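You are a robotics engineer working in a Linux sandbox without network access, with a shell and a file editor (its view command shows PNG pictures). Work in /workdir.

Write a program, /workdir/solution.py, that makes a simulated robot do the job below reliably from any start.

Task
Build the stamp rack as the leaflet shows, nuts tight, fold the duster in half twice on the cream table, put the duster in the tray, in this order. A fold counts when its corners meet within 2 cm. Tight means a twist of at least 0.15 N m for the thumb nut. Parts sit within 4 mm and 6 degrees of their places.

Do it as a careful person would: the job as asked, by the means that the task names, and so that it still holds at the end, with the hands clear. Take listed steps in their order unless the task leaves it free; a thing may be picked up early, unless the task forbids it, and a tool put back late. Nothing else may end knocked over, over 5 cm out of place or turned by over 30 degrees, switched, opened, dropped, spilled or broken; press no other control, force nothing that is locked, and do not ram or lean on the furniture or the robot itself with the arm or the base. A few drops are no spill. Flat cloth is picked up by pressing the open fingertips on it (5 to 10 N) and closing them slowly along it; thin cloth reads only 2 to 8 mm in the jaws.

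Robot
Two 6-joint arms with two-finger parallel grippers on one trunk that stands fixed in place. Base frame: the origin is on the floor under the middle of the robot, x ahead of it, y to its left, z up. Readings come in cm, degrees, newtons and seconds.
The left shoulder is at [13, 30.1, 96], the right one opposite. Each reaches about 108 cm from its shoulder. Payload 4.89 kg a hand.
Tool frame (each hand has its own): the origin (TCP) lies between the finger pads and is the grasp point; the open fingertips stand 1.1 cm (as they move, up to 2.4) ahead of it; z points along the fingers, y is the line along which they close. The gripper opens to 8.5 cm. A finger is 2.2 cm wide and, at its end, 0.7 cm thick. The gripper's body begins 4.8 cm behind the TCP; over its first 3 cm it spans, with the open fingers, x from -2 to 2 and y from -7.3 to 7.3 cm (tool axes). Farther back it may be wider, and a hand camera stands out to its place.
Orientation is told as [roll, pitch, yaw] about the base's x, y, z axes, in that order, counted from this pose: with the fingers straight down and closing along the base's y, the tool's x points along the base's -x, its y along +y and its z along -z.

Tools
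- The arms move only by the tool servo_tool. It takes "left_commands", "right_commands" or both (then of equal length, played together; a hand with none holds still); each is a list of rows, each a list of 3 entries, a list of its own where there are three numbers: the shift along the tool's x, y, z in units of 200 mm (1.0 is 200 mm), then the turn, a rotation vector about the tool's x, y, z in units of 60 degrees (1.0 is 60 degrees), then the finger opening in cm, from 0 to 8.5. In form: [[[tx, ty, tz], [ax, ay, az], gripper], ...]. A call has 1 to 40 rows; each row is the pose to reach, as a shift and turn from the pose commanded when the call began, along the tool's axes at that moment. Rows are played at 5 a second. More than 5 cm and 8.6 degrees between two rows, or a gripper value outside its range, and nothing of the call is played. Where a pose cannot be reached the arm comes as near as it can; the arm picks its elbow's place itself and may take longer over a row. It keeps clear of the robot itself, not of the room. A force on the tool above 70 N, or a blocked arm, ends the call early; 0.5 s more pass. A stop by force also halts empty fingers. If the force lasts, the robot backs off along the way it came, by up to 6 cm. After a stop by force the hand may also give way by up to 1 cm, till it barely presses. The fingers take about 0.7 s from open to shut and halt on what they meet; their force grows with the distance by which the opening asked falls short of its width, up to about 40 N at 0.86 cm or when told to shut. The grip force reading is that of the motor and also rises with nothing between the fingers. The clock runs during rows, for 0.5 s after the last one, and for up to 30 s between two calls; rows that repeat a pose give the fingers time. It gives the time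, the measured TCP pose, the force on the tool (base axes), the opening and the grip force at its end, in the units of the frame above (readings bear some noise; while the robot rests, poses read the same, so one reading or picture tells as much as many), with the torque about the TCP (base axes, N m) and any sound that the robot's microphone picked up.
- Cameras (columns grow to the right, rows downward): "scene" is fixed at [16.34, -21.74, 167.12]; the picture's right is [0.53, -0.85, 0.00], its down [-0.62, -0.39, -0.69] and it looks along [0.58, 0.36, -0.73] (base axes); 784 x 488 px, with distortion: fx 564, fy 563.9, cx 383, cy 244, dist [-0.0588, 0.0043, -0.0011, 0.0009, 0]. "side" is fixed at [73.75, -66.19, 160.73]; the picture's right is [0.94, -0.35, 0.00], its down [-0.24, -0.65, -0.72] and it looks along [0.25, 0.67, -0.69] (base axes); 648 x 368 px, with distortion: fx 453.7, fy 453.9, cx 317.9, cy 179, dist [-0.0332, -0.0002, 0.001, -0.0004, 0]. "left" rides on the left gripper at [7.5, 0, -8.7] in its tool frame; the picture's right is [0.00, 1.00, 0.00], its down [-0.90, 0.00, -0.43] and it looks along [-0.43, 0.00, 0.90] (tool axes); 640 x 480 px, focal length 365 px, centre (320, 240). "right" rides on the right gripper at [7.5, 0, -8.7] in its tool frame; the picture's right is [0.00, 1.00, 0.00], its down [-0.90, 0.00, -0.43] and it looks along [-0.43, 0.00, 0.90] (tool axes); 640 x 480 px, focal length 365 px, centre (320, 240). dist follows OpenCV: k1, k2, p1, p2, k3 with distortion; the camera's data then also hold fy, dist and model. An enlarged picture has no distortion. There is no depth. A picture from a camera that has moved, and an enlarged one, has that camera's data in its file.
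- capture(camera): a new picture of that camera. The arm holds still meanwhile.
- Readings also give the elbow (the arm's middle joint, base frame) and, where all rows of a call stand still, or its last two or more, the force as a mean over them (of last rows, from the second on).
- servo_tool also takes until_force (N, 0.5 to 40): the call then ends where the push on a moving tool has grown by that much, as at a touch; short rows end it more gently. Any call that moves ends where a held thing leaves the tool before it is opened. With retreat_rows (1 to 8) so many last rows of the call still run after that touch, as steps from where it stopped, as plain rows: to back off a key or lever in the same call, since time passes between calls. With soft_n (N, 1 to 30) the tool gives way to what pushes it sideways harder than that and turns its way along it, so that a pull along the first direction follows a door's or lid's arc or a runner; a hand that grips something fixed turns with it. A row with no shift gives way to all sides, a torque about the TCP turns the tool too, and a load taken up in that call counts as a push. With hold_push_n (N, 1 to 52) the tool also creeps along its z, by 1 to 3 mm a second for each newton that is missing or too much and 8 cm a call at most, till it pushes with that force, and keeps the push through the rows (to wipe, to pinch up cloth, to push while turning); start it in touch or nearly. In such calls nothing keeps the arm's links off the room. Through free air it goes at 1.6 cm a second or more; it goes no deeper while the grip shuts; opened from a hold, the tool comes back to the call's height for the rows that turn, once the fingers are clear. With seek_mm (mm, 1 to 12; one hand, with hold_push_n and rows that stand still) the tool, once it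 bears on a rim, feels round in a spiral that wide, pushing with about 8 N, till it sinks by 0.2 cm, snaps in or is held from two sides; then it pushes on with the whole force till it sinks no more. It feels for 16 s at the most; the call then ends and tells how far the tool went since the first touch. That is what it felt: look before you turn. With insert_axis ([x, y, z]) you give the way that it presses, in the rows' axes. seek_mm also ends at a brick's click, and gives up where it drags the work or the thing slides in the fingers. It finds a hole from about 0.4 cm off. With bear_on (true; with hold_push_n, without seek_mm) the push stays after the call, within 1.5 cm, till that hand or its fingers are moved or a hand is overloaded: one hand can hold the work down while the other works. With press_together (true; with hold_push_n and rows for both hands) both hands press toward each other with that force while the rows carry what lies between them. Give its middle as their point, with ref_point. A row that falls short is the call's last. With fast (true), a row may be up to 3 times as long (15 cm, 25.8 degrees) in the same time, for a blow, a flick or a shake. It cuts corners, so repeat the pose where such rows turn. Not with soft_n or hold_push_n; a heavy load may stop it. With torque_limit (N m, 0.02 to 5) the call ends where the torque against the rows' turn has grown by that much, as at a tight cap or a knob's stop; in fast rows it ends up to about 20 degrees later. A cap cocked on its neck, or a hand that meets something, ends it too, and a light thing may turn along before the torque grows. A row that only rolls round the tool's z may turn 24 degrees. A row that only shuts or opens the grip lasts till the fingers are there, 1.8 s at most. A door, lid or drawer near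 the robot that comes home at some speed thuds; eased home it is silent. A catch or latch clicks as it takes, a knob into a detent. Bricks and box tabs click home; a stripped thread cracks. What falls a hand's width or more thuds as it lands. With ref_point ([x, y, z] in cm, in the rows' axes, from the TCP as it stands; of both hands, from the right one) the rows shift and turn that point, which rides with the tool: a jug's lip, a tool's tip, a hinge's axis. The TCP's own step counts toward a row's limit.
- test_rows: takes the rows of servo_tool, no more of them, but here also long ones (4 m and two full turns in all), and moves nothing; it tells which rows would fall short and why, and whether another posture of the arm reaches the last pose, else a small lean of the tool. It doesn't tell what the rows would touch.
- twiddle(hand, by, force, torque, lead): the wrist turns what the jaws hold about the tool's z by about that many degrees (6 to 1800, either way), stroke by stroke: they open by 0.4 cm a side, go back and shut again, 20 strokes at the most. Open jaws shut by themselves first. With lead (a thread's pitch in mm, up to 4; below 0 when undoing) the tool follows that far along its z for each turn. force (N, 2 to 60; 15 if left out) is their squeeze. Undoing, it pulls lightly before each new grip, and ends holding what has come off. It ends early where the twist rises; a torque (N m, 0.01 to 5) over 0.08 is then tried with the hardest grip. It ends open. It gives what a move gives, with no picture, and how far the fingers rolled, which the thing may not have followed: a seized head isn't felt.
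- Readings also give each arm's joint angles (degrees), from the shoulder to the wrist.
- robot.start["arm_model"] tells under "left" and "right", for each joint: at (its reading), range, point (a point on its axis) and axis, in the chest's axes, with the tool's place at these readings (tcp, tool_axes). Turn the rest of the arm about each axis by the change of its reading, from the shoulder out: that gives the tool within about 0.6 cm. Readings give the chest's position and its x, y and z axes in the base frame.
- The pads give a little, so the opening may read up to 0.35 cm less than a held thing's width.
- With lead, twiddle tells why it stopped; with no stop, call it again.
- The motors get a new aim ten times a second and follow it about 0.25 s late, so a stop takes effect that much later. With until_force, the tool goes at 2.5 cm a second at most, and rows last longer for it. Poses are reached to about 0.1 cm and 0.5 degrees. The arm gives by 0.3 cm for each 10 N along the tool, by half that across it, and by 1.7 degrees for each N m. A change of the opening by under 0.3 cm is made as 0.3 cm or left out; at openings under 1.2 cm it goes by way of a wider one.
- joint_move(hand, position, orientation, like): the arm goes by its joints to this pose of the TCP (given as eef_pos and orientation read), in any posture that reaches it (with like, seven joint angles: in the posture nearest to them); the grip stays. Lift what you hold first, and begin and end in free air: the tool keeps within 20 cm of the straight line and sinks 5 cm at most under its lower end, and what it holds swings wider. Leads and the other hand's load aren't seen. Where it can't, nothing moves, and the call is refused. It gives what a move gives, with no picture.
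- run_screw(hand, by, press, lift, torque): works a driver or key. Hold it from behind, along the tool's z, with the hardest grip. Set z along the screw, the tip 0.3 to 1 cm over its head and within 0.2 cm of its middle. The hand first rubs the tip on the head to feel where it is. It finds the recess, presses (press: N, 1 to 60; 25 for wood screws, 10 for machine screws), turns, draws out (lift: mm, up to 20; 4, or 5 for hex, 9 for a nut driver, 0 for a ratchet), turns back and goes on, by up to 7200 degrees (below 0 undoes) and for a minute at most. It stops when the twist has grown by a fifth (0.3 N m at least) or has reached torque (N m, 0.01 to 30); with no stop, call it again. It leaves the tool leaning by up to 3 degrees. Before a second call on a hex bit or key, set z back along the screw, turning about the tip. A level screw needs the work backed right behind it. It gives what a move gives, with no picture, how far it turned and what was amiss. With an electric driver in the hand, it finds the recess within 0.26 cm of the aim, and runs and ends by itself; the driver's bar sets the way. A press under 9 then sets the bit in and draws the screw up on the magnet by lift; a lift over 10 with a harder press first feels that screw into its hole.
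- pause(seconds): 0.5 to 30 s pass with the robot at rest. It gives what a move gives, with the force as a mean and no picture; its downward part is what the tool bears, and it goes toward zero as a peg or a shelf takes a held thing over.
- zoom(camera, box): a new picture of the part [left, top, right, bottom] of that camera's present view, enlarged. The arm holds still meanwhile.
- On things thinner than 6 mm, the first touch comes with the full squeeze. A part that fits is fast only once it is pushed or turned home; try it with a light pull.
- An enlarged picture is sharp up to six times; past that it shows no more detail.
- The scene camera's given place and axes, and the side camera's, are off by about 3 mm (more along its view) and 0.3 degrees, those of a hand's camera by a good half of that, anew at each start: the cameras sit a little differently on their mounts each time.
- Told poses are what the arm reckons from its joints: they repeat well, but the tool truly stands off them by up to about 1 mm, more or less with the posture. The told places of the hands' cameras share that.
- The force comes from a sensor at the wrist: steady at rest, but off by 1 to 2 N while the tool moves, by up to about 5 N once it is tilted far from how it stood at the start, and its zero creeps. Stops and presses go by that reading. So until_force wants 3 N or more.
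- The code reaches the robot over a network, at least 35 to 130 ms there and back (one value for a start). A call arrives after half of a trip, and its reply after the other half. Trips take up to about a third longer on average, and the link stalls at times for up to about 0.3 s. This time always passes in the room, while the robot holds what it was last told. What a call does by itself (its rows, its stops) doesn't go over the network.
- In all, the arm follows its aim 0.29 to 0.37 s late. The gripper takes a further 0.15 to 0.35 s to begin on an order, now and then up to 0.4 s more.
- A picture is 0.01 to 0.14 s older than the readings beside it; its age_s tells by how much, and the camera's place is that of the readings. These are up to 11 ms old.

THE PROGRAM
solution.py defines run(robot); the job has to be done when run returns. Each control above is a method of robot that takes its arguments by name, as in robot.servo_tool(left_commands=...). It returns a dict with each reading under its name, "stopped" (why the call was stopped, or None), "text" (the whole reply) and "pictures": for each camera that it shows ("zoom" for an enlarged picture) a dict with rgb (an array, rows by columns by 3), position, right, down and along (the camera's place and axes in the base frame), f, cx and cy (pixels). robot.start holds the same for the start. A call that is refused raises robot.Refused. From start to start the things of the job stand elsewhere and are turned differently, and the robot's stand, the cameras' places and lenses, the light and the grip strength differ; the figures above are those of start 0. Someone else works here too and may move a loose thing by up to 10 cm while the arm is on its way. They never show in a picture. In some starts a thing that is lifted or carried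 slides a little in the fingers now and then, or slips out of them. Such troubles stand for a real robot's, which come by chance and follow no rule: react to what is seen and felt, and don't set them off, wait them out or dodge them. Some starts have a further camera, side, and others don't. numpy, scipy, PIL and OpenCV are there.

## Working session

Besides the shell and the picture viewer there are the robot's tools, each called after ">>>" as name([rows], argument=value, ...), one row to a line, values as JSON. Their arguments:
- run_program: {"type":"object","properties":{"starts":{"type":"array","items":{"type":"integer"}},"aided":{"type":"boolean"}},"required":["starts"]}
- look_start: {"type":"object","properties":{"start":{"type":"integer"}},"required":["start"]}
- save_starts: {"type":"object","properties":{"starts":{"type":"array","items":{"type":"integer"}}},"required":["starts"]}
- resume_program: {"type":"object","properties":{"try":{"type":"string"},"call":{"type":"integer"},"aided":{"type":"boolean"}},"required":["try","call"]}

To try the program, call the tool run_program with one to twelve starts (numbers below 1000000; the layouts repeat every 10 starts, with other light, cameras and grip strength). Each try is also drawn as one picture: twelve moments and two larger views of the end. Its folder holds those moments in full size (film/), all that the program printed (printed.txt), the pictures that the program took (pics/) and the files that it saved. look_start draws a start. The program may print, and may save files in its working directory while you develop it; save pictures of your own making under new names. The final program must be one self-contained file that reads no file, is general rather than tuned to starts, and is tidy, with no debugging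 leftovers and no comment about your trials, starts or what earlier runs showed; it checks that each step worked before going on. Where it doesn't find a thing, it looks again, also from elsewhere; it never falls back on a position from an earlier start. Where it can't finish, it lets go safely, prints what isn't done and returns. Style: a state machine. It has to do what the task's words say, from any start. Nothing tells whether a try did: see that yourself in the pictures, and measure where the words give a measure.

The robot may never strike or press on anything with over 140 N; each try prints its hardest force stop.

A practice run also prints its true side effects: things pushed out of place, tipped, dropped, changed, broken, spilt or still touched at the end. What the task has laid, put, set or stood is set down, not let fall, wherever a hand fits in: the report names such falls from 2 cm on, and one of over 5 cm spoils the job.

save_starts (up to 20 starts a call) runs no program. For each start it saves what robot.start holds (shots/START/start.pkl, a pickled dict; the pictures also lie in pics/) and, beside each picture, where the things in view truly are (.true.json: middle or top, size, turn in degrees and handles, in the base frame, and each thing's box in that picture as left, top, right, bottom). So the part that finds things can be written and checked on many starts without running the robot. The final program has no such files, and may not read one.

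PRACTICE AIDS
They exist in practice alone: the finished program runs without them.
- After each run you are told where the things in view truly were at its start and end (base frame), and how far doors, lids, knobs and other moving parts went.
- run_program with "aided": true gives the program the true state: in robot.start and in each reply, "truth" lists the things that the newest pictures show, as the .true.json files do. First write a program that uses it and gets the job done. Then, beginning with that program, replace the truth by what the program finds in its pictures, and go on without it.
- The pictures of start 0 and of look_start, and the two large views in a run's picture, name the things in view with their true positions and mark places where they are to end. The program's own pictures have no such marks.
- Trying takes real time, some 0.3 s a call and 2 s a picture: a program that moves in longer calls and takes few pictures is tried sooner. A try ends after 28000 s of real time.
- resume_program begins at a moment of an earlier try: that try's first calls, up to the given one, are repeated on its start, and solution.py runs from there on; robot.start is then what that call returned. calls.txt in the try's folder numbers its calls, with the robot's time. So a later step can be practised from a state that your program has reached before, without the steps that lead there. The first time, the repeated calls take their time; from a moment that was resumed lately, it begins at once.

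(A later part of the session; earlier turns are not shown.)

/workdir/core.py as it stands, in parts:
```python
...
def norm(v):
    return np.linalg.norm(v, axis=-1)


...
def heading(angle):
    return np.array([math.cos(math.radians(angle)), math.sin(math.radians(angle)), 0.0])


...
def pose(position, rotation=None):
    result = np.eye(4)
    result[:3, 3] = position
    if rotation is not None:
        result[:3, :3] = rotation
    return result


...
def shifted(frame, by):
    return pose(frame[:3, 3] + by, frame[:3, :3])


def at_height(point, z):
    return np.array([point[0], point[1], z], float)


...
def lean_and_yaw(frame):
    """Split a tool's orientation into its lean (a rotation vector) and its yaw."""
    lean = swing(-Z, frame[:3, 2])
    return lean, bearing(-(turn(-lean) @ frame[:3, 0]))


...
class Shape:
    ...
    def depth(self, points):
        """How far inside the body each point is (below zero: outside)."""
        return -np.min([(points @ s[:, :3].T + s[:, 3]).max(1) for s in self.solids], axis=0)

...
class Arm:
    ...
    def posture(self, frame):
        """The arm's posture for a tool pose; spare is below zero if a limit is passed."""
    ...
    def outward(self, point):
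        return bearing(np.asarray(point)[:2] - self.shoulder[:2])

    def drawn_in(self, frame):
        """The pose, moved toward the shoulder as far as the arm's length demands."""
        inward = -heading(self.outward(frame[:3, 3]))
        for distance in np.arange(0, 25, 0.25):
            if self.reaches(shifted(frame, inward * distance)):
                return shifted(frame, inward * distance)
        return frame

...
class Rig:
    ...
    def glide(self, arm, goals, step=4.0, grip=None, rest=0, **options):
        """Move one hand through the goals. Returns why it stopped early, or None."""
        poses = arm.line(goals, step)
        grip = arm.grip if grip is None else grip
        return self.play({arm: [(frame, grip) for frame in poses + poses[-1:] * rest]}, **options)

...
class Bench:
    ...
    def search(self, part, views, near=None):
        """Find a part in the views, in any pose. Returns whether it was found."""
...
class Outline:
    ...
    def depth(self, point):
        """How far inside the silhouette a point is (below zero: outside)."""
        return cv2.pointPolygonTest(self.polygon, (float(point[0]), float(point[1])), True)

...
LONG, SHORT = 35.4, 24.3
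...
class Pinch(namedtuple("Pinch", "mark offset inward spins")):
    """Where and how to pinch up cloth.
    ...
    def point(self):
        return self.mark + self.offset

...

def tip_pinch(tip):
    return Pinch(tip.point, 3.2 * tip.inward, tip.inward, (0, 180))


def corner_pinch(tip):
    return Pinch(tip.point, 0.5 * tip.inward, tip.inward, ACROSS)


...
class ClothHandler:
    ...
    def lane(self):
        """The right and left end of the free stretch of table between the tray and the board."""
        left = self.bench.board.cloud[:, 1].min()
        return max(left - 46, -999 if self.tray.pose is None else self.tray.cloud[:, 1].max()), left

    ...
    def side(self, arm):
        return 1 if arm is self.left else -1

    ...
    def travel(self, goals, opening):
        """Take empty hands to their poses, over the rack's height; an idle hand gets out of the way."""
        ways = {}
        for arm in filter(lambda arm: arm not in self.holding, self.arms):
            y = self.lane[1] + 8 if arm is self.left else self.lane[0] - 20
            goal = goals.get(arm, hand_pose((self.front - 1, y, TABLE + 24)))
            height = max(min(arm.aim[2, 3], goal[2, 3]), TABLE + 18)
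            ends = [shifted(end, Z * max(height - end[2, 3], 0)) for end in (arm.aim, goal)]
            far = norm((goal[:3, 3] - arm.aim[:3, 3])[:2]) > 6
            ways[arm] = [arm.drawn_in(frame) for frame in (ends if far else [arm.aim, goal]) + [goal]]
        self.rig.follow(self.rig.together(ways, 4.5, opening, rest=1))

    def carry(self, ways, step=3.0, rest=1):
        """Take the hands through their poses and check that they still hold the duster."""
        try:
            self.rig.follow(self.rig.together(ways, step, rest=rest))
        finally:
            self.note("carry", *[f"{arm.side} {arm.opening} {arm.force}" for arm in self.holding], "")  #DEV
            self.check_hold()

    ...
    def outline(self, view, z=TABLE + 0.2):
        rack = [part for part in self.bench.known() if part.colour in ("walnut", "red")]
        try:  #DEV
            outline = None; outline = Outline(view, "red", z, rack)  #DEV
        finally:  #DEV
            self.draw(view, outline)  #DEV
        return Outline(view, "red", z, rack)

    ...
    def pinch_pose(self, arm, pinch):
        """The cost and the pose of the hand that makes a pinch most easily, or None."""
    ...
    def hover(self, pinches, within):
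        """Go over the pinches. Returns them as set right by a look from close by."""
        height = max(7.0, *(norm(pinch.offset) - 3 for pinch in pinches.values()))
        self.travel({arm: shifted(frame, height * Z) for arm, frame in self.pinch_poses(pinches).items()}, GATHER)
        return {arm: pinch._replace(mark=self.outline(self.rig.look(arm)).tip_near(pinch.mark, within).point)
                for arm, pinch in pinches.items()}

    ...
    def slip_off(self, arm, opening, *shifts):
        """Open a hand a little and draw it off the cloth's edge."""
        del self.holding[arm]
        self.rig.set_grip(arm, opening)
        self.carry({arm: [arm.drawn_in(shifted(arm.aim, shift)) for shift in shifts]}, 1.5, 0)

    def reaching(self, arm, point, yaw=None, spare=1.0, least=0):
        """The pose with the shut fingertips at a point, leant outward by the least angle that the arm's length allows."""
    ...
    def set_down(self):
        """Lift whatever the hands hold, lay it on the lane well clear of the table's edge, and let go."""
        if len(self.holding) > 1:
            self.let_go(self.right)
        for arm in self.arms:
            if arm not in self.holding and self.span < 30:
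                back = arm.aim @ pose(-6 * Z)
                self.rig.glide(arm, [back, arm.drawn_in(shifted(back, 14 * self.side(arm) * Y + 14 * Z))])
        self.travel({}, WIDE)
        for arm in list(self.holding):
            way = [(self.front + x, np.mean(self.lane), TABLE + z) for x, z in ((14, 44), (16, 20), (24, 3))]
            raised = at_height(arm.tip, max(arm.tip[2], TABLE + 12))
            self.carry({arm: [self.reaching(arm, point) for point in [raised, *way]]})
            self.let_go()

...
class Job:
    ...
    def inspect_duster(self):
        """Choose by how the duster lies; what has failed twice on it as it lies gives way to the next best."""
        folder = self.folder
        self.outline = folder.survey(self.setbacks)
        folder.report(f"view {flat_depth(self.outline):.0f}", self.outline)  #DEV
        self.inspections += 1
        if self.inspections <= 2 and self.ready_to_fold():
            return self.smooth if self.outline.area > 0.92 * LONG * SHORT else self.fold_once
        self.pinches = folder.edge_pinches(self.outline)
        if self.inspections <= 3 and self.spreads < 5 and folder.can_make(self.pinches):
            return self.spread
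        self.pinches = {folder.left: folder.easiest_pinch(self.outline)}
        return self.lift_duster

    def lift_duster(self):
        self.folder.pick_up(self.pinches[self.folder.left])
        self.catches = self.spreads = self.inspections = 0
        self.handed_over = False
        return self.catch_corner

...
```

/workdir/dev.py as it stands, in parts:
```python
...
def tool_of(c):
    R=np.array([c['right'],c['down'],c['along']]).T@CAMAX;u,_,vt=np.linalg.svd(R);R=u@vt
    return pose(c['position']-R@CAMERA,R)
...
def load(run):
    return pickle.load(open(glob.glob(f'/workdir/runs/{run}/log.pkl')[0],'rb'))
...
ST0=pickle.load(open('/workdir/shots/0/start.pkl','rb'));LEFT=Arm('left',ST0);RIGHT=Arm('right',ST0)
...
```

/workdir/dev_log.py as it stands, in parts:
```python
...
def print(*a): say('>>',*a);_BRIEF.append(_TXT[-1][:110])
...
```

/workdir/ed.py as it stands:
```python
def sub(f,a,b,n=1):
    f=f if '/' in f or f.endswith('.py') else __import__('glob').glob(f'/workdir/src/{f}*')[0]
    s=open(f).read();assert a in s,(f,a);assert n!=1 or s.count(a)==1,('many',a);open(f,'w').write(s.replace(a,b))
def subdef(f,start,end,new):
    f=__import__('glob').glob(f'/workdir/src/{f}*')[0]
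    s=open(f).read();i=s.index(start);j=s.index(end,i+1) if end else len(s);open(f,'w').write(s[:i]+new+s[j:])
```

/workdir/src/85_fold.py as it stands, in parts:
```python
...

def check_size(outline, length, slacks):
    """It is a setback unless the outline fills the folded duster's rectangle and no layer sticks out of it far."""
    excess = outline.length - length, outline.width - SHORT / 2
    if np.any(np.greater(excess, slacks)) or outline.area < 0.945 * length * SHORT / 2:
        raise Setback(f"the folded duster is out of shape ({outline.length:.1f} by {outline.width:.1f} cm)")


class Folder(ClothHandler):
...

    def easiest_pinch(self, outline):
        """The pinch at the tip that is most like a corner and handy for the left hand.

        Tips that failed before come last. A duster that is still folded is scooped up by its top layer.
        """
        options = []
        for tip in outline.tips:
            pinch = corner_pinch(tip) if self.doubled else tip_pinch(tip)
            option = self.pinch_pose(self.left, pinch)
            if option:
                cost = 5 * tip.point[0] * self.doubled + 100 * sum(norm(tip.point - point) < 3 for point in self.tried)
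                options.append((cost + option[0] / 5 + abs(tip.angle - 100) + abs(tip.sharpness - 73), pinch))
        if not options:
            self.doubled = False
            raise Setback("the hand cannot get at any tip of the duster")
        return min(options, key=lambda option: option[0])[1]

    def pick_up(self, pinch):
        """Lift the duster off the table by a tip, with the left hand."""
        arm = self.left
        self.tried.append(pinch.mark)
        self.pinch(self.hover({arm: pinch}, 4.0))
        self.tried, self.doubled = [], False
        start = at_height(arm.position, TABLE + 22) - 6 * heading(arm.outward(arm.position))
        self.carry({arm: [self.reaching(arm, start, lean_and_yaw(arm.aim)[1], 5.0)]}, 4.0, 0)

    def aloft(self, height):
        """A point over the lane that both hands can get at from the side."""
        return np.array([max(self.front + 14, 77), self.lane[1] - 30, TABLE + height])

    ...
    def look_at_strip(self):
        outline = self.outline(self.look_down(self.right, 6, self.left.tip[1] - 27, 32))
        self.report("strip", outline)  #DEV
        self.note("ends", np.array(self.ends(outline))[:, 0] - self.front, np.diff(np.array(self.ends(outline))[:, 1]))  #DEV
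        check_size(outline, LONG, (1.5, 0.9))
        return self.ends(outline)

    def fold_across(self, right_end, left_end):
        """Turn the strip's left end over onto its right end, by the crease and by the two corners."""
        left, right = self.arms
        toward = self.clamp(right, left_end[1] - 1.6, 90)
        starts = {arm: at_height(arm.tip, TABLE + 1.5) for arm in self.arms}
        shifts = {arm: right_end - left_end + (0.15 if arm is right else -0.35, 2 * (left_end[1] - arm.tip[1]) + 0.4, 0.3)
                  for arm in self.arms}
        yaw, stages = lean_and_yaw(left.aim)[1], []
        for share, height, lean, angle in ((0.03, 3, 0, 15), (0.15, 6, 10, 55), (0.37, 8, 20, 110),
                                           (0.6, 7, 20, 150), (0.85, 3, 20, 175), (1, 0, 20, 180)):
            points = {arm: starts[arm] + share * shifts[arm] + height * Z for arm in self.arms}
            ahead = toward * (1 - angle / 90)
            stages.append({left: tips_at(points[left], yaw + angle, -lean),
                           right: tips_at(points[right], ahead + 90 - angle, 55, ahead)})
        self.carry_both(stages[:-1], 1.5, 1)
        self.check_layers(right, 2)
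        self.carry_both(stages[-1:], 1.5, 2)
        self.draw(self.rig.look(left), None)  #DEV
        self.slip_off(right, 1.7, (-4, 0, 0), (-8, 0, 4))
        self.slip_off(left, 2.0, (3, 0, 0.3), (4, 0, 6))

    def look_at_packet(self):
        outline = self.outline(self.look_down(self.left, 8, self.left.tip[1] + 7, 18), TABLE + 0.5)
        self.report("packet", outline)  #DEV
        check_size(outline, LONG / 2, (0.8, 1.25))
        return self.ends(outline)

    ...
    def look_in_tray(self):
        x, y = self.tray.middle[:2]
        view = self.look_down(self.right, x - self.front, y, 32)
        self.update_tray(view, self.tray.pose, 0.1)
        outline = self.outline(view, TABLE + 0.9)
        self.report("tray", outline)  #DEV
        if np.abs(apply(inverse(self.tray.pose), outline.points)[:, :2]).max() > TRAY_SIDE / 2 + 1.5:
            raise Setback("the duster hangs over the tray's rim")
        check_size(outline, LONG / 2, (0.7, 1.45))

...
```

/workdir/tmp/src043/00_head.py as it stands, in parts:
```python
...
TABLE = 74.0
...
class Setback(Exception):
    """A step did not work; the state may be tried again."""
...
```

```bash
cd /workdir && cat tmp/fake_main.py; cat build.py ed.py; cat dev.py | head -40; ls runs/047_start171/pics | tail -3; ls runs/047_start171/film
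```

```text
for k,(tx,ty,x,y,a) in enumerate(LAY):
    J=S.resumed(Rb(),(tx-24,ty+31),(tx-6,ty+18),0,(x,y),a);F=J.folder;L,R=F.arms;S.SPY=S.Spy(F.rig.robot);F.rig.look=lambda *a:0;F.update_tray=lambda *a:0;print('layout',k)
    F.look_down(L,6,np.mean(F.lane),30);F.find_tray();F.look_down(L,12,np.mean(F.lane),46)
    m=np.array([F.front+12,np.mean(F.lane),74.2]);P={L:S.Pinch(m,16*Y,-Y,(0,)),R:S.Pinch(m,-16*Y,Y,(0,180))}
    F.travel({a:shifted(f,9*Z) for a,f in F.pinch_poses(P).items()},5.);F.pinch(P)
    F.draw_on(F.stretch(19,32),8);F.let_go(R);F.look_down(R,6,L.tip[1]-27,32);e=L.tip-33.6*Y,L.tip+1.8*Y;print(' flip')
    F.fold_across(*e);F.look_down(L,8,L.tip[1]+7,18);print(' tray');F.put_in_tray(e[0]);F.look_down(R,x-F.front,y,32);J.stand_clear();F.holding={L:-90};F.set_down();F.holding={R:90};F.set_down()

    for G,T in((L,R),(R,L)):
      for span in (20,28,42):
        F.holding={G:-90*F.side(G)};F.dangle(G);tip=G.tip-span*Z;tw=T.outward(tip)+8*F.side(T);F.travel({T:hand_pose(tip,tw,80,tw)},0.);F.holding[T]=-90*F.side(T);F.hand_over(G);F.dangle(T)
import glob,sys
final='--final' in sys.argv
parts=[open(f).read().rstrip('\n') for f in sorted(glob.glob('/workdir/src/*.py'))]
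core='\n\n\n'.join(parts)+'\n'
open('/workdir/core.py','w').write(core)
if final: core=''.join(l for l in core.splitlines(True) if '#DEV' not in l)
open('/workdir/solution.py','w').write(core+''.join('\n\n'+open(f).read() for f in sys.argv[1:] if not f.startswith('--')))
compile(open('/workdir/solution.py').read(),'solution.py','exec')
def sub(f,a,b,n=1):
    f=f if '/' in f or f.endswith('.py') else __import__('glob').glob(f'/workdir/src/{f}*')[0]
    s=open(f).read();assert a in s,(f,a);assert n!=1 or s.count(a)==1,('many',a);open(f,'w').write(s.replace(a,b))
def subdef(f,start,end,new):
    f=__import__('glob').glob(f'/workdir/src/{f}*')[0]
    s=open(f).read();i=s.index(start);j=s.index(end,i+1) if end else len(s);open(f,'w').write(s[:i]+new+s[j:])
import sys;sys.path.insert(0,'/workdir')
from core import *
import pickle,time,glob
from vis import hs,vs
np.set_printoptions(suppress=True,precision=2,linewidth=170)
def draw(view,items,others=(),sc=1,crop=None,flip=True,gain=1):
    im=np.clip(view.rgb[...,::-1]*float(gain),0,255).astype(np.uint8);x0=y0=0
    if crop is not None:
        P,size,out=crop;c=view.project(P);h=size*view.scale(np.array(P))/2;sc=out/(2*h);x0,y0=c-h
    else: out=None
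    M=np.array([[sc,0,-x0*sc],[0,sc,-y0*sc]],float);im=cv2.warpAffine(im,M,(out,out) if out else (int(640*sc),int(480*sc)),flags=cv2.INTER_CUBIC)
    for shape,fr in items:
        e=visible_edges(shape,fr,view,[o for o in others if o.pose is not fr],True)
        for p,o in zip(e.pixels,e.outline): cv2.circle(im,tuple(((p-(x0,y0))*sc).round().astype(int).tolist()),0 if sc<=1 else 1,(0,255,0) if o else(0,255,255),-1)
    return np.ascontiguousarray(im[::-1,::-1]) if flip else im
CAMAX=np.array([[0,1,0],[-0.903,0,-0.43],[-0.43,0,0.903]]);CAMAX=unit(CAMAX)
def tool_of(c):
    R=np.array([c['right'],c['down'],c['along']]).T@CAMAX;u,_,vt=np.linalg.svd(R);R=u@vt
    return pose(c['position']-R@CAMERA,R)
def W(c,sh=np.zeros(3),op=8.53,white=None): return View(c,tool_of(c),op,sh,white)
def unpack(d):
    v=View.__new__(View);v.__dict__.update({k:x for k,x in d.items() if k!='jpg'});v.rgb=cv2.imdecode(np.frombuffer(d['jpg'],np.uint8),1);v.maps={};return v
def load(run):
    return pickle.load(open(glob.glob(f'/workdir/runs/{run}/log.pkl')[0],'rb'))
def bench_at(e):
    b=Bench();b.heaps=e['heaps']
    for p,f,k in zip(b.parts,e['poses'],e['fitted']): p.pose=None if f is None else f.copy();p.fitted=k
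    return b,[unpack(v) for v in e['views']],(None if e['part'] is None else b.parts[e['part']])
ST0=pickle.load(open('/workdir/shots/0/start.pkl','rb'));LEFT=Arm('left',ST0);RIGHT=Arm('right',ST0)
def sheet(items,cols=4,sc=.6,out='/workdir/tmp/a.png'):
    ims=[]
    for run,ns in items:
        L=load(run)
        for n in ns:
            b,views,part=bench_at(L[n])
            for v in views:
                im=draw(v,[(p.shape,p.pose) for p in ([part] if part else b.known())],b.known(),sc=1.01)
                im=cv2.resize(im,None,fx=sc,fy=sc,interpolation=cv2.INTER_AREA);cv2.putText(im,f"{run[-3:]} #{n} {L[n]['label']}",(2,12),0,.45,(0,0,255));ims.append(im)
    cv2.imwrite(out,vs([hs(ims[i:i+cols]) for i in range(0,len(ims),cols)]))
948_right.png
952_left.json
952_left.png
00_0s.png
01_55s.png
02_136s.png
03_220s.png
04_444s.png
05_679s.png
06_880s.png
07_986s.png
08_1217s.png
09_1381s.png
10_1684s.png
11_1788s.png
```

View /workdir/runs/047_start171/film.png

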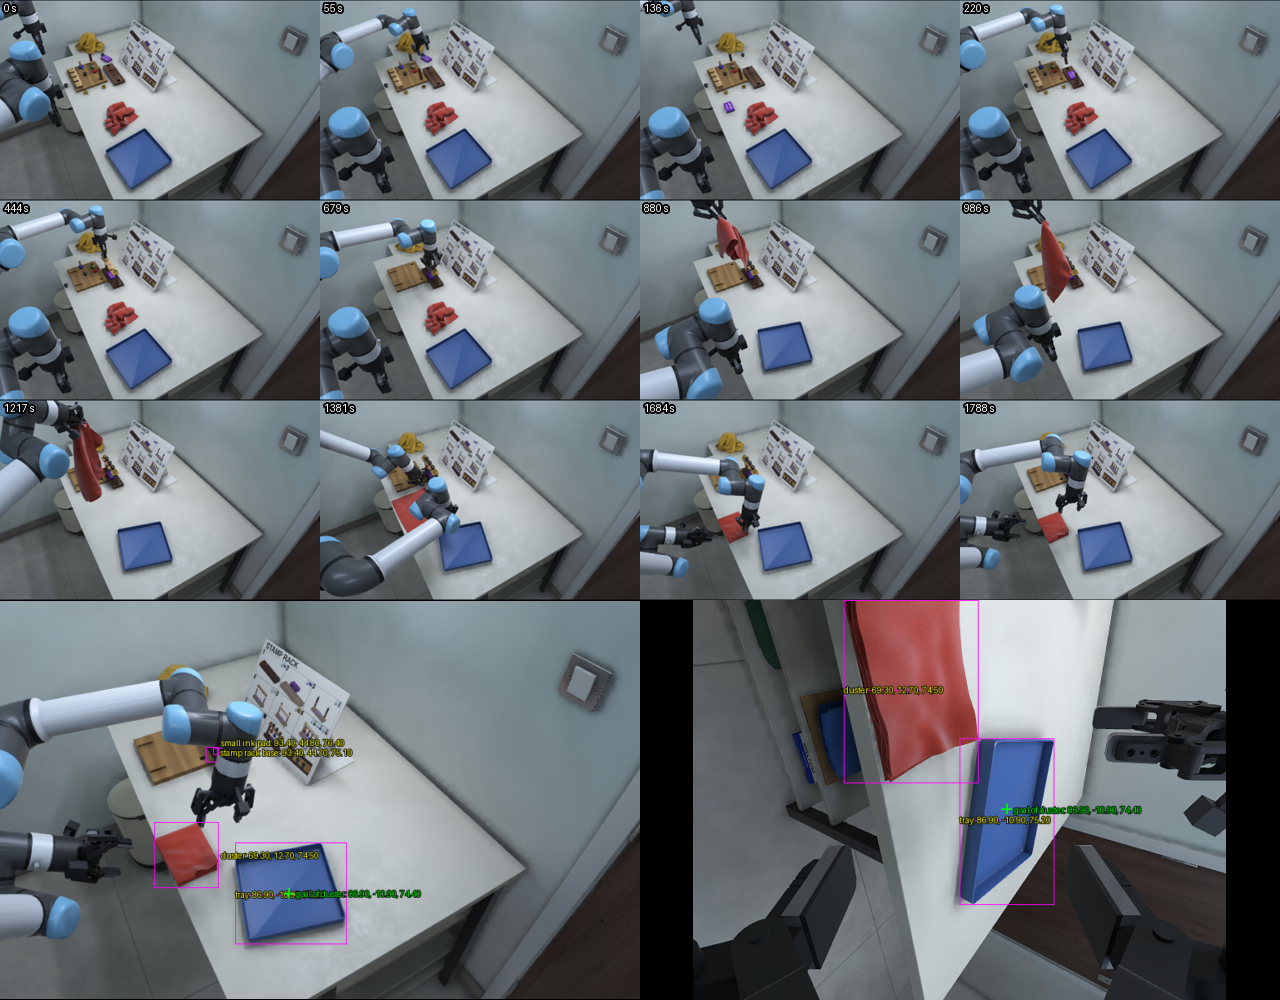

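```bash
cd /workdir && export PYTHONPATH=$PYTHONPATH:/workdir && ls runs/047_start171/pics | tail -8; cat > tmp/meet.py <<'E'
from dev import *
import json
for s in ('left','right'):
    m=ST0['arm_model'][s];print(s,np.array(m['point']).round(1).tolist(),np.array(m['axis']).round(2).tolist(),m['at'],m['range'])
print({k:v for k,v in LEFT.__dict__.items() if k in('shoulder','upper','fore','offset','knuckle','length')},RIGHT.offset)
P={}
for s,f,A in (('right','948_right',RIGHT),('left','952_left',LEFT)):
    c=json.load(open(f'runs/047_start171/pics/{f}.json'));c={k:np.array(v) if isinstance(v,list) else v for k,v in c.items()};t=tool_of(c);p=A.posture(t);print(s,t[:3,3],t[:3,2],p.pan,p.spare);print(p.joints)
E
python3 tmp/meet.py; grep -l "would meet" runs/04*/log.txt; grep -h "would meet" runs/04[0-6]*/log.txt | cut -c1-200 | head
```

```text
942_right.json
942_right.png
945_right.json
945_right.png
948_right.json
948_right.png
952_left.json
952_left.png
left [[6.0, 42.0, 0.0], [13.0, 30.1, 0.0], [13.0, 30.1, 0.0], [6.8, 41.7, 42.5], [38.3, 60.0, 28.0], [44.7, 49.1, 28.0], [53.3, 54.1, 18.0]] [[0.0, 0.0, -1.0], [-0.5, 0.86, 0.0], [0.0, 0.0, 0.0], [-0.5, 0.86, 0.0], [0.5, -0.86, 0.0], [0.86, 0.5, -0.0], [0.0, 0.0, 1.0]] [-30.27, 0.73, 0.0, 110.9, 111.56, 89.98, -30.29] [[-170.0, 170.0], [-95.0, 112.0], [0.0, 0.0], [2.0, 164.0], [-66.0, 273.0], [-170.0, 170.0], [-175.0, 175.0]]
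right [[6.0, -42.0, 0.0], [-0.5, -29.8, 0.0], [-0.5, -29.8, 0.0], [20.2, -33.7, 39.2], [53.2, -16.2, 27.2], [47.2, -5.0, 27.2], [56.1, -0.3, 17.2]] [[0.0, 0.0, 1.0], [-0.47, 0.88, 0.0], [0.0, 0.0, 0.0], [-0.47, 0.88, 0.0], [0.47, -0.88, 0.0], [-0.88, -0.47, -0.0], [0.0, 0.0, -1.0]] [27.89, 22.75, 0.0, 85.1, 107.86, 90.0, 27.87] [[-170.0, 170.0], [-95.0, 112.0], [0.0, 0.0], [2.0, 164.0], [-66.0, 273.0], [-170.0, 170.0], [-175.0, 175.0]]
{'shoulder': array([ 6., 42., 96.]), 'upper': np.float64(42.503274074041215), 'fore': np.float64(39.19493966106423), 'offset': np.float64(-13.393400999999997), 'knuckle': np.float64(9.998861000000002), 'length': np.float64(24.19995)} 13.399690000000001
right [61.58 38.5  75.97] [ 0.82  0.07 -0.56] 56.73649207219979 2.0734085884873537
[[48.25 37.37 85.12]
 [40.02 36.66 90.77]
 [41.67 36.8  89.64]
 [36.78 29.36 81.6 ]
 [37.6  30.6  82.94]
 [48.8  23.25 82.94]
 [29.24 -6.57 99.21]]
left [74.48  6.52 78.06] [-0.34 -0.   -0.94] -15.675026706869213 6.676978984496728
[[ 80.04   6.54  93.28]
 [ 83.47   6.54 102.67]
 [ 82.79   6.54 100.79]
 [ 71.89   9.6  104.77]
 [ 73.7    9.09 104.11]
 [ 77.32  21.99 104.11]
 [ 41.64  32.   116.88]]
runs/041_start132/log.txt
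runs/047_start171/log.txt
[115 229s] !! right hand out of reach, approached as far as the arm can: row 3 (row 3: the arm would meet the other arm; short by 0.9 cm and 0.0 degrees)
[117 231s] !! right hand out of reach, approached as far as the arm can: row 3 (row 3: the arm would meet the other arm; short by 2.1 cm and 0.0 degrees)
[119 234s] !! right hand out of reach, approached as far as the arm can: row 3 (row 3: the arm would meet the other arm; short by 2.3 cm and 0.0 degrees)
[121 238s] !! right hand out of reach, approached as far as the arm can: row 3 (row 3: the arm would meet the other arm; short by 2.3 cm and 0.0 degrees)
[123 241s] !! right hand out of reach, approached as far as the arm can: row 3 (row 3: the arm would meet the other arm; short by 2.3 cm and 0.0 degrees)
[125 244s] !! right hand out of reach, approached as far as the arm can: row 3 (row 3: the arm would meet the other arm; short by 2.3 cm and 0.0 degrees)
[127 247s] !! right hand out of reach, approached as far as the arm can: row 3 (row 3: the arm would meet the other arm; short by 2.3 cm and 0.0 degrees)
[129 250s] !! right hand out of reach, approached as far as the arm can: row 3 (row 3: the arm would meet the other arm; short by 2.3 cm and 0.0 degrees)
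[131 253s] !! right hand out of reach, approached as far as the arm can: row 3 (row 3: the arm would meet the other arm; short by 2.3 cm and 0.0 degrees)
[133 256s] !! right hand out of reach, approached as far as the arm can: row 3 (row 3: the arm would meet the other arm; short by 2.3 cm and 0.0 degrees)
```

```bash
cd /workdir && grep -n -B12 -m1 "would meet" runs/041_start132/log.txt | cut -c1-200; grep -l "would meet" runs/0[23]*/log.txt | tr '\n' ' '; grep -h "hand out of" runs/04[0-7]*/log.txt | sed -e 's/.*(row [0-9]*: //' -e 's/;.*//' | sort | uniq -c; grep -h ">> [a-z_]*:" runs/04[3-7]*/log.txt | sed -e 's/.*>> //' -e 's/([0-9].*//' | cut -c1-110 | sort | uniq -c | sort -rn | head -40
```

```text
88-[104 208s] carry left 0.31 [-0.5 -0.2  2.8] 
89-[106 212s] #21 area 421 36.4x12.6 ([[57.8, 7.2, 74.1], [66.9, 39.3, 78.4], [56.5, 40.4, 73.4], [56.9, 4.9, 74.5]], 0.48)
90-[106 212s] >> strip 421 36.4x12.6 [ 2.5 11.6 33.2 33.6 35.5 36. ]
91-[106 212s] ends [-1.53 -1.81] [35.72]
92-[106 212s] == fold_twice
93-[108 218s] carry left 0.31 [-0.2 -0.2  2.4] 
94-[109 218s] #22 - ([[57.8, 7.2, 74.1], [66.9, 39.3, 78.4], [56.5, 40.4, 73.4], [56.9, 4.9, 74.5]], 0.48)
95-[111 222s] clamped 0 0.15 [4.8 0.7 2.9]
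96-[112 222s] #23 - ([[57.8, 7.3, 74.1], [66.8, 39.3, 78.4], [56.5, 40.3, 75.7], [56.9, 4.9, 74.5]], 0.49)
97-[112 222s] >> fold_twice: the duster's corners do not all lie together
98-[112 222s] == set_duster_down
99-[114 228s] carry left 0.31 [-0.2  0.1  2.1] 
100:[115 229s] !! right hand out of reach, approached as far as the arm can: row 3 (row 3: the arm would meet the other arm; short by 0.9 cm and 0.0 degrees)
runs/035_start92/log.txt runs/036_start92/log.txt       5 joint 3 at its end (1 is at the shoulder)
    136 the arm would meet the other arm
     29 inspect_duster: the hand cannot get at any tip of the duster
     13 set_duster_down: the hand stopped on its way (stopped in row 1 (left hand): the arm was blocked (arm near the 
      8 set_duster_down: the hand stopped on its way (out of reach)
      6 fold_once: the folded duster is out of shape 
      5 lift_duster: the duster is not in the fingers
      4 fold_twice: the folded duster is out of shape 
      4 assemble: the next part is not in sight
      4 assemble: the knob slipped out of the fingers
      3 regroup: the nut slipped out of the fingers
      3 give_up: the hand stopped on its way (stopped in row 1 (left hand): the arm was blocked (arm near the other ar
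      3 catch_corner: the duster is not in the fingers
      3 catch_corner: the duster does not hang by a corner
      3 assemble: the left hand stopped on its way (stopped in row 2 (left hand): the held thing left the tool; the co
      3 assemble: the fingers did not get the knob squarely
      2 stow: the folded duster is out of shape 
      2 spread: the duster is not in the fingers
      2 lift_duster: the hand stopped on its way (out of reach)
      2 fold_twice: the hand stopped on its way (out of reach)
      2 assemble: the blue stamp does not show in its place
      1 stow: the duster hangs over the tray's rim
      1 smooth: the hand stopped on its way (stopped in row 3 (left hand): the held thing left the tool; the commanded
      1 place_base: the base is no longer where it was
      1 lift_duster: the duster's corner is no longer where it was
      1 fold_twice: not all of the duster's corners are in the fingers
      1 find_long_edge: the doubled duster shows no free corner
      1 catch_corner: nothing large and red is in sight
      1 assemble: the red stamp is no longer where it was
      1 assemble: the post slipped out of the fingers
      1 assemble: the pad is no longer where it was
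      1 assemble: the pad does not go into the base
      1 assemble: the nut slipped out of the fingers
      1 assemble: the nut is no longer where it was
      1 assemble: the knob is no longer where it was
      1 assemble: the knob does not show in its place
      1 assemble: the knob does not go on
      1 assemble: the green stamp slipped out of the fingers
```

```bash
cd /workdir && cat > tmp/st.py <<'E'
import re,glob,sys,numpy as np
rows=[]
for f in sorted(glob.glob('runs/0[3-9]*/log.txt')):
    n=int(f[5:8])
    if n<int(sys.argv[1]): continue
    cur=None;view=None
    for l in open(f):
        m=re.search(r'>> (view \d+|smoothed \d+|strip|packet|tray) (\d+) ([\d.]+)x([\d.]+) (\[.*\])?',l)
        if not m: continue
        g=[float(x) for x in m[5][1:-1].split()] if m[5] else [np.nan]*6
        v=(int(m[2]),float(m[3]),float(m[4]))
        if m[1][0] in 'v' or m[1].startswith('smo'): view=(int(m[1].split()[1]),v[0])
        elif m[1]=='strip': cur=dict(run=f[5:-8].replace('_start','_'),view=view,strip=v+(g[1],));rows.append(cur)
        elif cur: cur[m[1]]=v+(g[-1],)
rows.sort(key=lambda r:r['strip'][0])
for r in rows:
    e=r.get('tray',r.get('packet',(0,0,0,9)))[-1]
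    print(r['run'],*r['view'],'|',*r['strip'],'|',*r.get('packet',''),'|',*r.get('tray',''),'' if e<=2 else 'BAD')
E
python3 tmp/st.py 41
```

```text
047_170 24 842 | 399 35.9 12.6 3.8 | | BAD
047_166 24 845 | 401 35.8 12.6 3.5 | | BAD
047_170 24 844 | 407 36.5 12.3 3.3 | | BAD
047_164 24 856 | 408 35.8 12.3 0.4 | 232 18.2 13.7 2.8 | BAD
047_171 24 856 | 409 36.0 12.1 0.8 | | BAD
047_160 24 848 | 410 35.8 12.9 3.4 | 221 17.8 13.5 5.2 | BAD
047_162 24 836 | 410 36.3 12.3 1.6 | 225 18.2 12.9 2.2 | 202 18.1 13.0 2.1 BAD
047_170 24 830 | 414 36.4 12.5 1.4 | 216 17.8 12.8 1.1 | 211 17.6 12.7 1.0 
047_171 23 728 | 415 36.3 12.3 1.3 | | BAD
043_150 24 786 | 416 37.4 13.2 6.9 | | BAD
043_156 23 735 | 416 35.5 12.5 2.7 | 217 18.1 12.6 9.4 | 275 23.9 16.1 23.8 BAD
047_162 24 838 | 416 36.2 12.4 3.2 | 226 17.6 13.6 4.1 | BAD
047_167 24 837 | 416 36.8 12.5 2.5 | 219 17.9 13.2 2.2 | 217 17.9 12.8 2.6 BAD
041_133 24 810 | 417 35.8 12.4 1.2 | 216 17.9 12.9 1.3 | 206 17.6 12.8 0.8 
043_155 24 750 | 418 36.0 12.5 1.0 | 218 17.9 12.9 1.0 | 216 17.8 12.8 1.0 
042_146 24 855 | 419 35.7 12.2 0.9 | 220 17.7 12.7 0.7 | 216 17.5 13.4 1.1 
047_162 24 836 | 419 36.4 12.5 2.8 | 234 17.6 13.9 3.6 | BAD
047_163 24 849 | 420 36.0 12.4 0.9 | 223 17.9 13.2 1.7 | 215 17.6 12.7 1.2 
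047_164 22 711 | 420 36.8 12.5 3.3 | 207 17.8 12.4 4.6 | 202 18.1 12.0 5.6 BAD
047_166 22 708 | 420 36.2 12.5 1.7 | 215 17.8 13.0 1.5 | 211 17.6 12.8 0.9 
041_132 20 695 | 421 36.4 12.6 11.6 | | BAD
042_141 24 855 | 421 36.2 12.5 0.8 | 217 17.8 12.9 0.9 | 211 17.5 12.8 0.8 
047_162 24 843 | 421 37.0 12.2 3.2 | | BAD
047_168 24 843 | 421 36.0 12.5 0.6 | 221 18.1 13.0 1.3 | 214 17.5 12.7 1.1 
041_135 24 746 | 422 36.1 12.5 0.9 | 213 17.7 12.6 1.4 | 215 17.6 12.9 1.3 
041_131 24 845 | 423 36.0 12.5 1.4 | 217 17.9 12.7 1.4 | 218 17.8 12.8 0.9 
041_136 24 836 | 423 36.2 12.5 0.9 | 218 17.8 12.7 0.9 | 219 17.7 13.0 1.2 
042_142 24 853 | 423 36.0 12.5 2.3 | 227 18.0 13.1 1.4 | 219 17.6 13.1 1.5 
042_144 24 843 | 423 36.2 12.6 2.1 | 215 17.9 12.8 1.1 | 214 17.9 12.9 1.1 
043_150 24 757 | 423 38.9 13.3 7.7 | | BAD
043_152 22 718 | 423 36.0 12.5 1.1 | 222 17.9 12.9 1.9 | 216 17.7 12.9 1.4 
043_153 22 744 | 423 36.0 12.5 1.7 | 217 17.8 12.8 1.8 | 213 17.5 12.8 1.7 
043_158 24 817 | 423 36.0 12.6 1.5 | 213 17.7 12.8 1.6 | 209 17.6 12.8 1.1 
043_159 24 845 | 423 36.0 12.5 1.6 | 219 18.0 12.9 1.5 | 213 17.8 12.7 1.4 
041_134 24 843 | 424 35.9 12.5 1.2 | 219 18.0 12.8 1.1 | 215 17.8 12.8 0.7 
042_149 24 852 | 424 36.0 12.5 0.7 | 224 17.9 13.0 1.4 | 217 17.8 12.9 1.4 
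047_160 22 684 | 424 36.2 12.4 1.4 | 216 17.8 12.8 2.3 | 212 17.8 12.7 1.8 
047_169 23 750 | 424 36.0 12.6 2.2 | 216 17.8 12.8 1.6 | 211 17.6 12.7 1.3 
041_137 24 847 | 425 36.1 12.5 1.1 | 220 17.9 12.8 0.9 | 217 17.7 13.0 1.0 
042_140 24 754 | 425 36.2 12.6 2.1 | 219 17.8 13.0 1.5 | 219 17.7 12.8 1.2 
042_147 24 742 | 425 36.2 12.5 1.4 | 214 17.7 12.7 1.7 | 214 17.6 12.8 1.5 
043_156 22 688 | 425 36.2 12.6 1.2 | 215 17.8 12.8 1.3 | 213 17.7 12.7 1.1 
047_161 22 681 | 425 36.1 12.6 1.3 | 215 17.7 12.8 1.3 | 212 17.6 12.8 0.9 
047_165 23 741 | 425 35.9 12.5 1.1 | 217 17.9 12.8 2.0 | 215 17.8 12.7 1.9 
042_143 24 855 | 426 36.2 12.5 0.9 | 221 18.0 12.9 0.9 | 212 17.6 12.8 0.8 
042_148 24 834 | 426 36.1 12.6 1.4 | 221 17.9 12.9 3.1 | 221 17.9 13.3 2.5 BAD
043_157 24 853 | 426 36.1 12.6 1.6 | 220 17.9 12.9 1.9 | 219 17.7 13.3 2.1 BAD
043_154 24 826 | 427 36.2 12.6 0.9 | 217 17.7 12.8 0.9 | 216 17.6 12.9 1.0 
047_171 24 836 | 427 37.0 13.1 3.0 | | BAD
```

```bash
cd /workdir && export PYTHONPATH=$PYTHONPATH:/workdir && cp -r src tmp/src047 && cat > tmp/e.py <<'E'
from ed import *
sub('80','''def tip_pinch(tip):
    return Pinch(tip.point, 3.2 * tip.inward, tip.inward, (0, 180))''','''def tip_pinch(tip, inset=3.2):
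    return Pinch(tip.point, inset * tip.inward, tip.inward, (0, 180))''')
sub('80','''        ways = {}
        for arm in filter(lambda arm: arm not in self.holding, self.arms):
            y = self.lane[1] + 8 if arm is self.left else self.lane[0] - 20
''','''        ways, rightmost = {}, min([self.lane[0], *(goal[1, 3] - 15 for goal in goals.values())])
        for arm in filter(lambda arm: arm not in self.holding, self.arms):
            y = self.lane[1] + 8 if arm is self.left else rightmost - 20
''')
sub('80','''        for arm in self.arms:
            if arm not in self.holding and self.span < 30:
                back = arm.aim @ pose(-6 * Z)
                self.rig.glide(arm, [back, arm.drawn_in(shifted(back, 14 * self.side(arm) * Y + 14 * Z))])
''','''        for arm, aside in ((self.right, (0, -25, 2)), (self.left, (0, 14, 14))):
            if arm not in self.holding and self.span < 30:
                self.rig.glide(arm, [arm.drawn_in(arm.aim @ pose(-Z * np.clip(TABLE + 7 - arm.tip[2], 0, 6)))])
                self.rig.glide(arm, [arm.drawn_in(shifted(arm.aim, aside))])
''')
subdef('85','    def easiest_pinch','    def aloft','''    def easiest_pinch(self, outline):
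        """The hand and its pinch at the tip that is handiest and most like a corner.

        A duster that is still folded is best scooped up by its top layer. Pinches that failed before come last.
        """
        options = []
        for tip, arm in itertools.product(outline.tips, self.arms):
            awkward = (arm is self.right) != (tip.point[1] < self.lane[0])
            cost = abs(tip.angle - 100) + abs(tip.sharpness - 73) + 5 * tip.point[0] * self.doubled + 120 * awkward
            for rank, pinch in enumerate([corner_pinch(tip)] * self.doubled + [tip_pinch(tip), tip_pinch(tip, 7)]):
                option = self.pinch_pose(arm, pinch)
                if option and outline.depth(pinch.point) > 0:
                    failures = sum(norm(pinch.point - point) < 2 for point in self.tried)
                    options.append((cost + option[0] / 5 + 180 * rank + 100 * failures, arm, pinch))
        if not options:
            raise Setback("neither hand can get at the duster")
        return min(options, key=lambda option: option[0])[1:]

    def pick_up(self, arm, pinch):
        """Lift the duster off the table by a tip."""
        self.tried.append(pinch.point)
        self.pinch(self.hover({arm: pinch}, 4.0))
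        self.tried, self.doubled = [], False
        start = at_height(arm.position, TABLE + 22) - 6 * heading(arm.outward(arm.position))
        self.carry({arm: [self.reaching(arm, start, lean_and_yaw(arm.aim)[1], 5.0)]}, 4.0, 0)

''')
sub('90',"self.pinches = {folder.left: folder.easiest_pinch(self.outline)}","self.pinches = dict([folder.easiest_pinch(self.outline)])")
sub('90',"self.folder.pick_up(self.pinches[self.folder.left])","self.folder.pick_up(*self.pinches.popitem())")
sub('85',"self.slip_off(right, 1.7, (-4, 0, 0), (-8, 0, 4))","self.slip_off(right, 1.7, (-4, 0, 0), (-8, 0, 3), (-8, -18, 5))")
sub('85','''def check_size(outline, length, slacks):''','''def check_size(outline, length, slacks, fill):''')
sub('85',"outline.area < 0.945 * length","outline.area < fill * length")
sub('85',"check_size(outline, LONG, (1.5, 0.9))","check_size(outline, LONG, (1.2, 0.75), 0.957)")
sub('85',"check_size(outline, LONG / 2, (0.8, 1.25))","check_size(outline, LONG / 2, (0.6, 1.15), 0.975)")
sub('85',"check_size(outline, LONG / 2, (0.7, 1.45))","check_size(outline, LONG / 2, (0.6, 1.1), 0.945)")
E
python3 tmp/e.py; grep -n "doubled" src/*.py; sed -n 1,29p src/00_head.py
```

```text
src/85_fold.py:62:        self.doubled = False
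src/85_fold.py:82:            cost = abs(tip.angle - 100) + abs(tip.sharpness - 73) + 5 * tip.point[0] * self.doubled + 120 * awkward
src/85_fold.py:83:            for rank, pinch in enumerate([corner_pinch(tip)] * self.doubled + [tip_pinch(tip), tip_pinch(tip, 7)]):
src/85_fold.py:96:        self.tried, self.doubled = [], False
src/85_fold.py:122:        """Lay the duster down doubled between two opposite corners, with its other two corners as peaks."""
src/85_fold.py:127:        """The free corner of the doubled duster's upper layer, and whether a long edge joins it to the left hand."""
src/85_fold.py:136:                raise Setback("the doubled duster shows no free corner")
src/85_fold.py:186:        """Lift the open duster by the middles of its short edges, so that it hangs doubled, and lay it down so.
src/85_fold.py:193:        self.doubled = True
src/90_job.py:136:        folder.doubled = max(arm.opening for arm in folder.arms) > thickness(3)
"""Build the stamp rack, fold the duster twice and put it in the tray.

Lengths are in cm, angles in degrees, forces in N. A pose is a 4 x 4 matrix in the base frame.
The job is a state machine (see Job): each state looks, acts, checks, and names the next state.
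"""
import itertools
import math
from collections import namedtuple
from contextlib import suppress
from functools import cached_property, lru_cache

import cv2
import numpy as np
from scipy.ndimage import binary_fill_holes, gaussian_filter1d, grey_opening, maximum_filter1d
from scipy.spatial import ConvexHull, KDTree
from scipy.spatial.transform import Rotation

TABLE = 74.0
X, Y, Z = np.eye(3)
DOWN = np.diag([-1.0, 1.0, -1.0])
WIDE = 8.5


class Setback(Exception):
    """A step did not work; the state may be tried again."""


class Slipped(Setback):
    """The fingers no longer hold what they should."""
```

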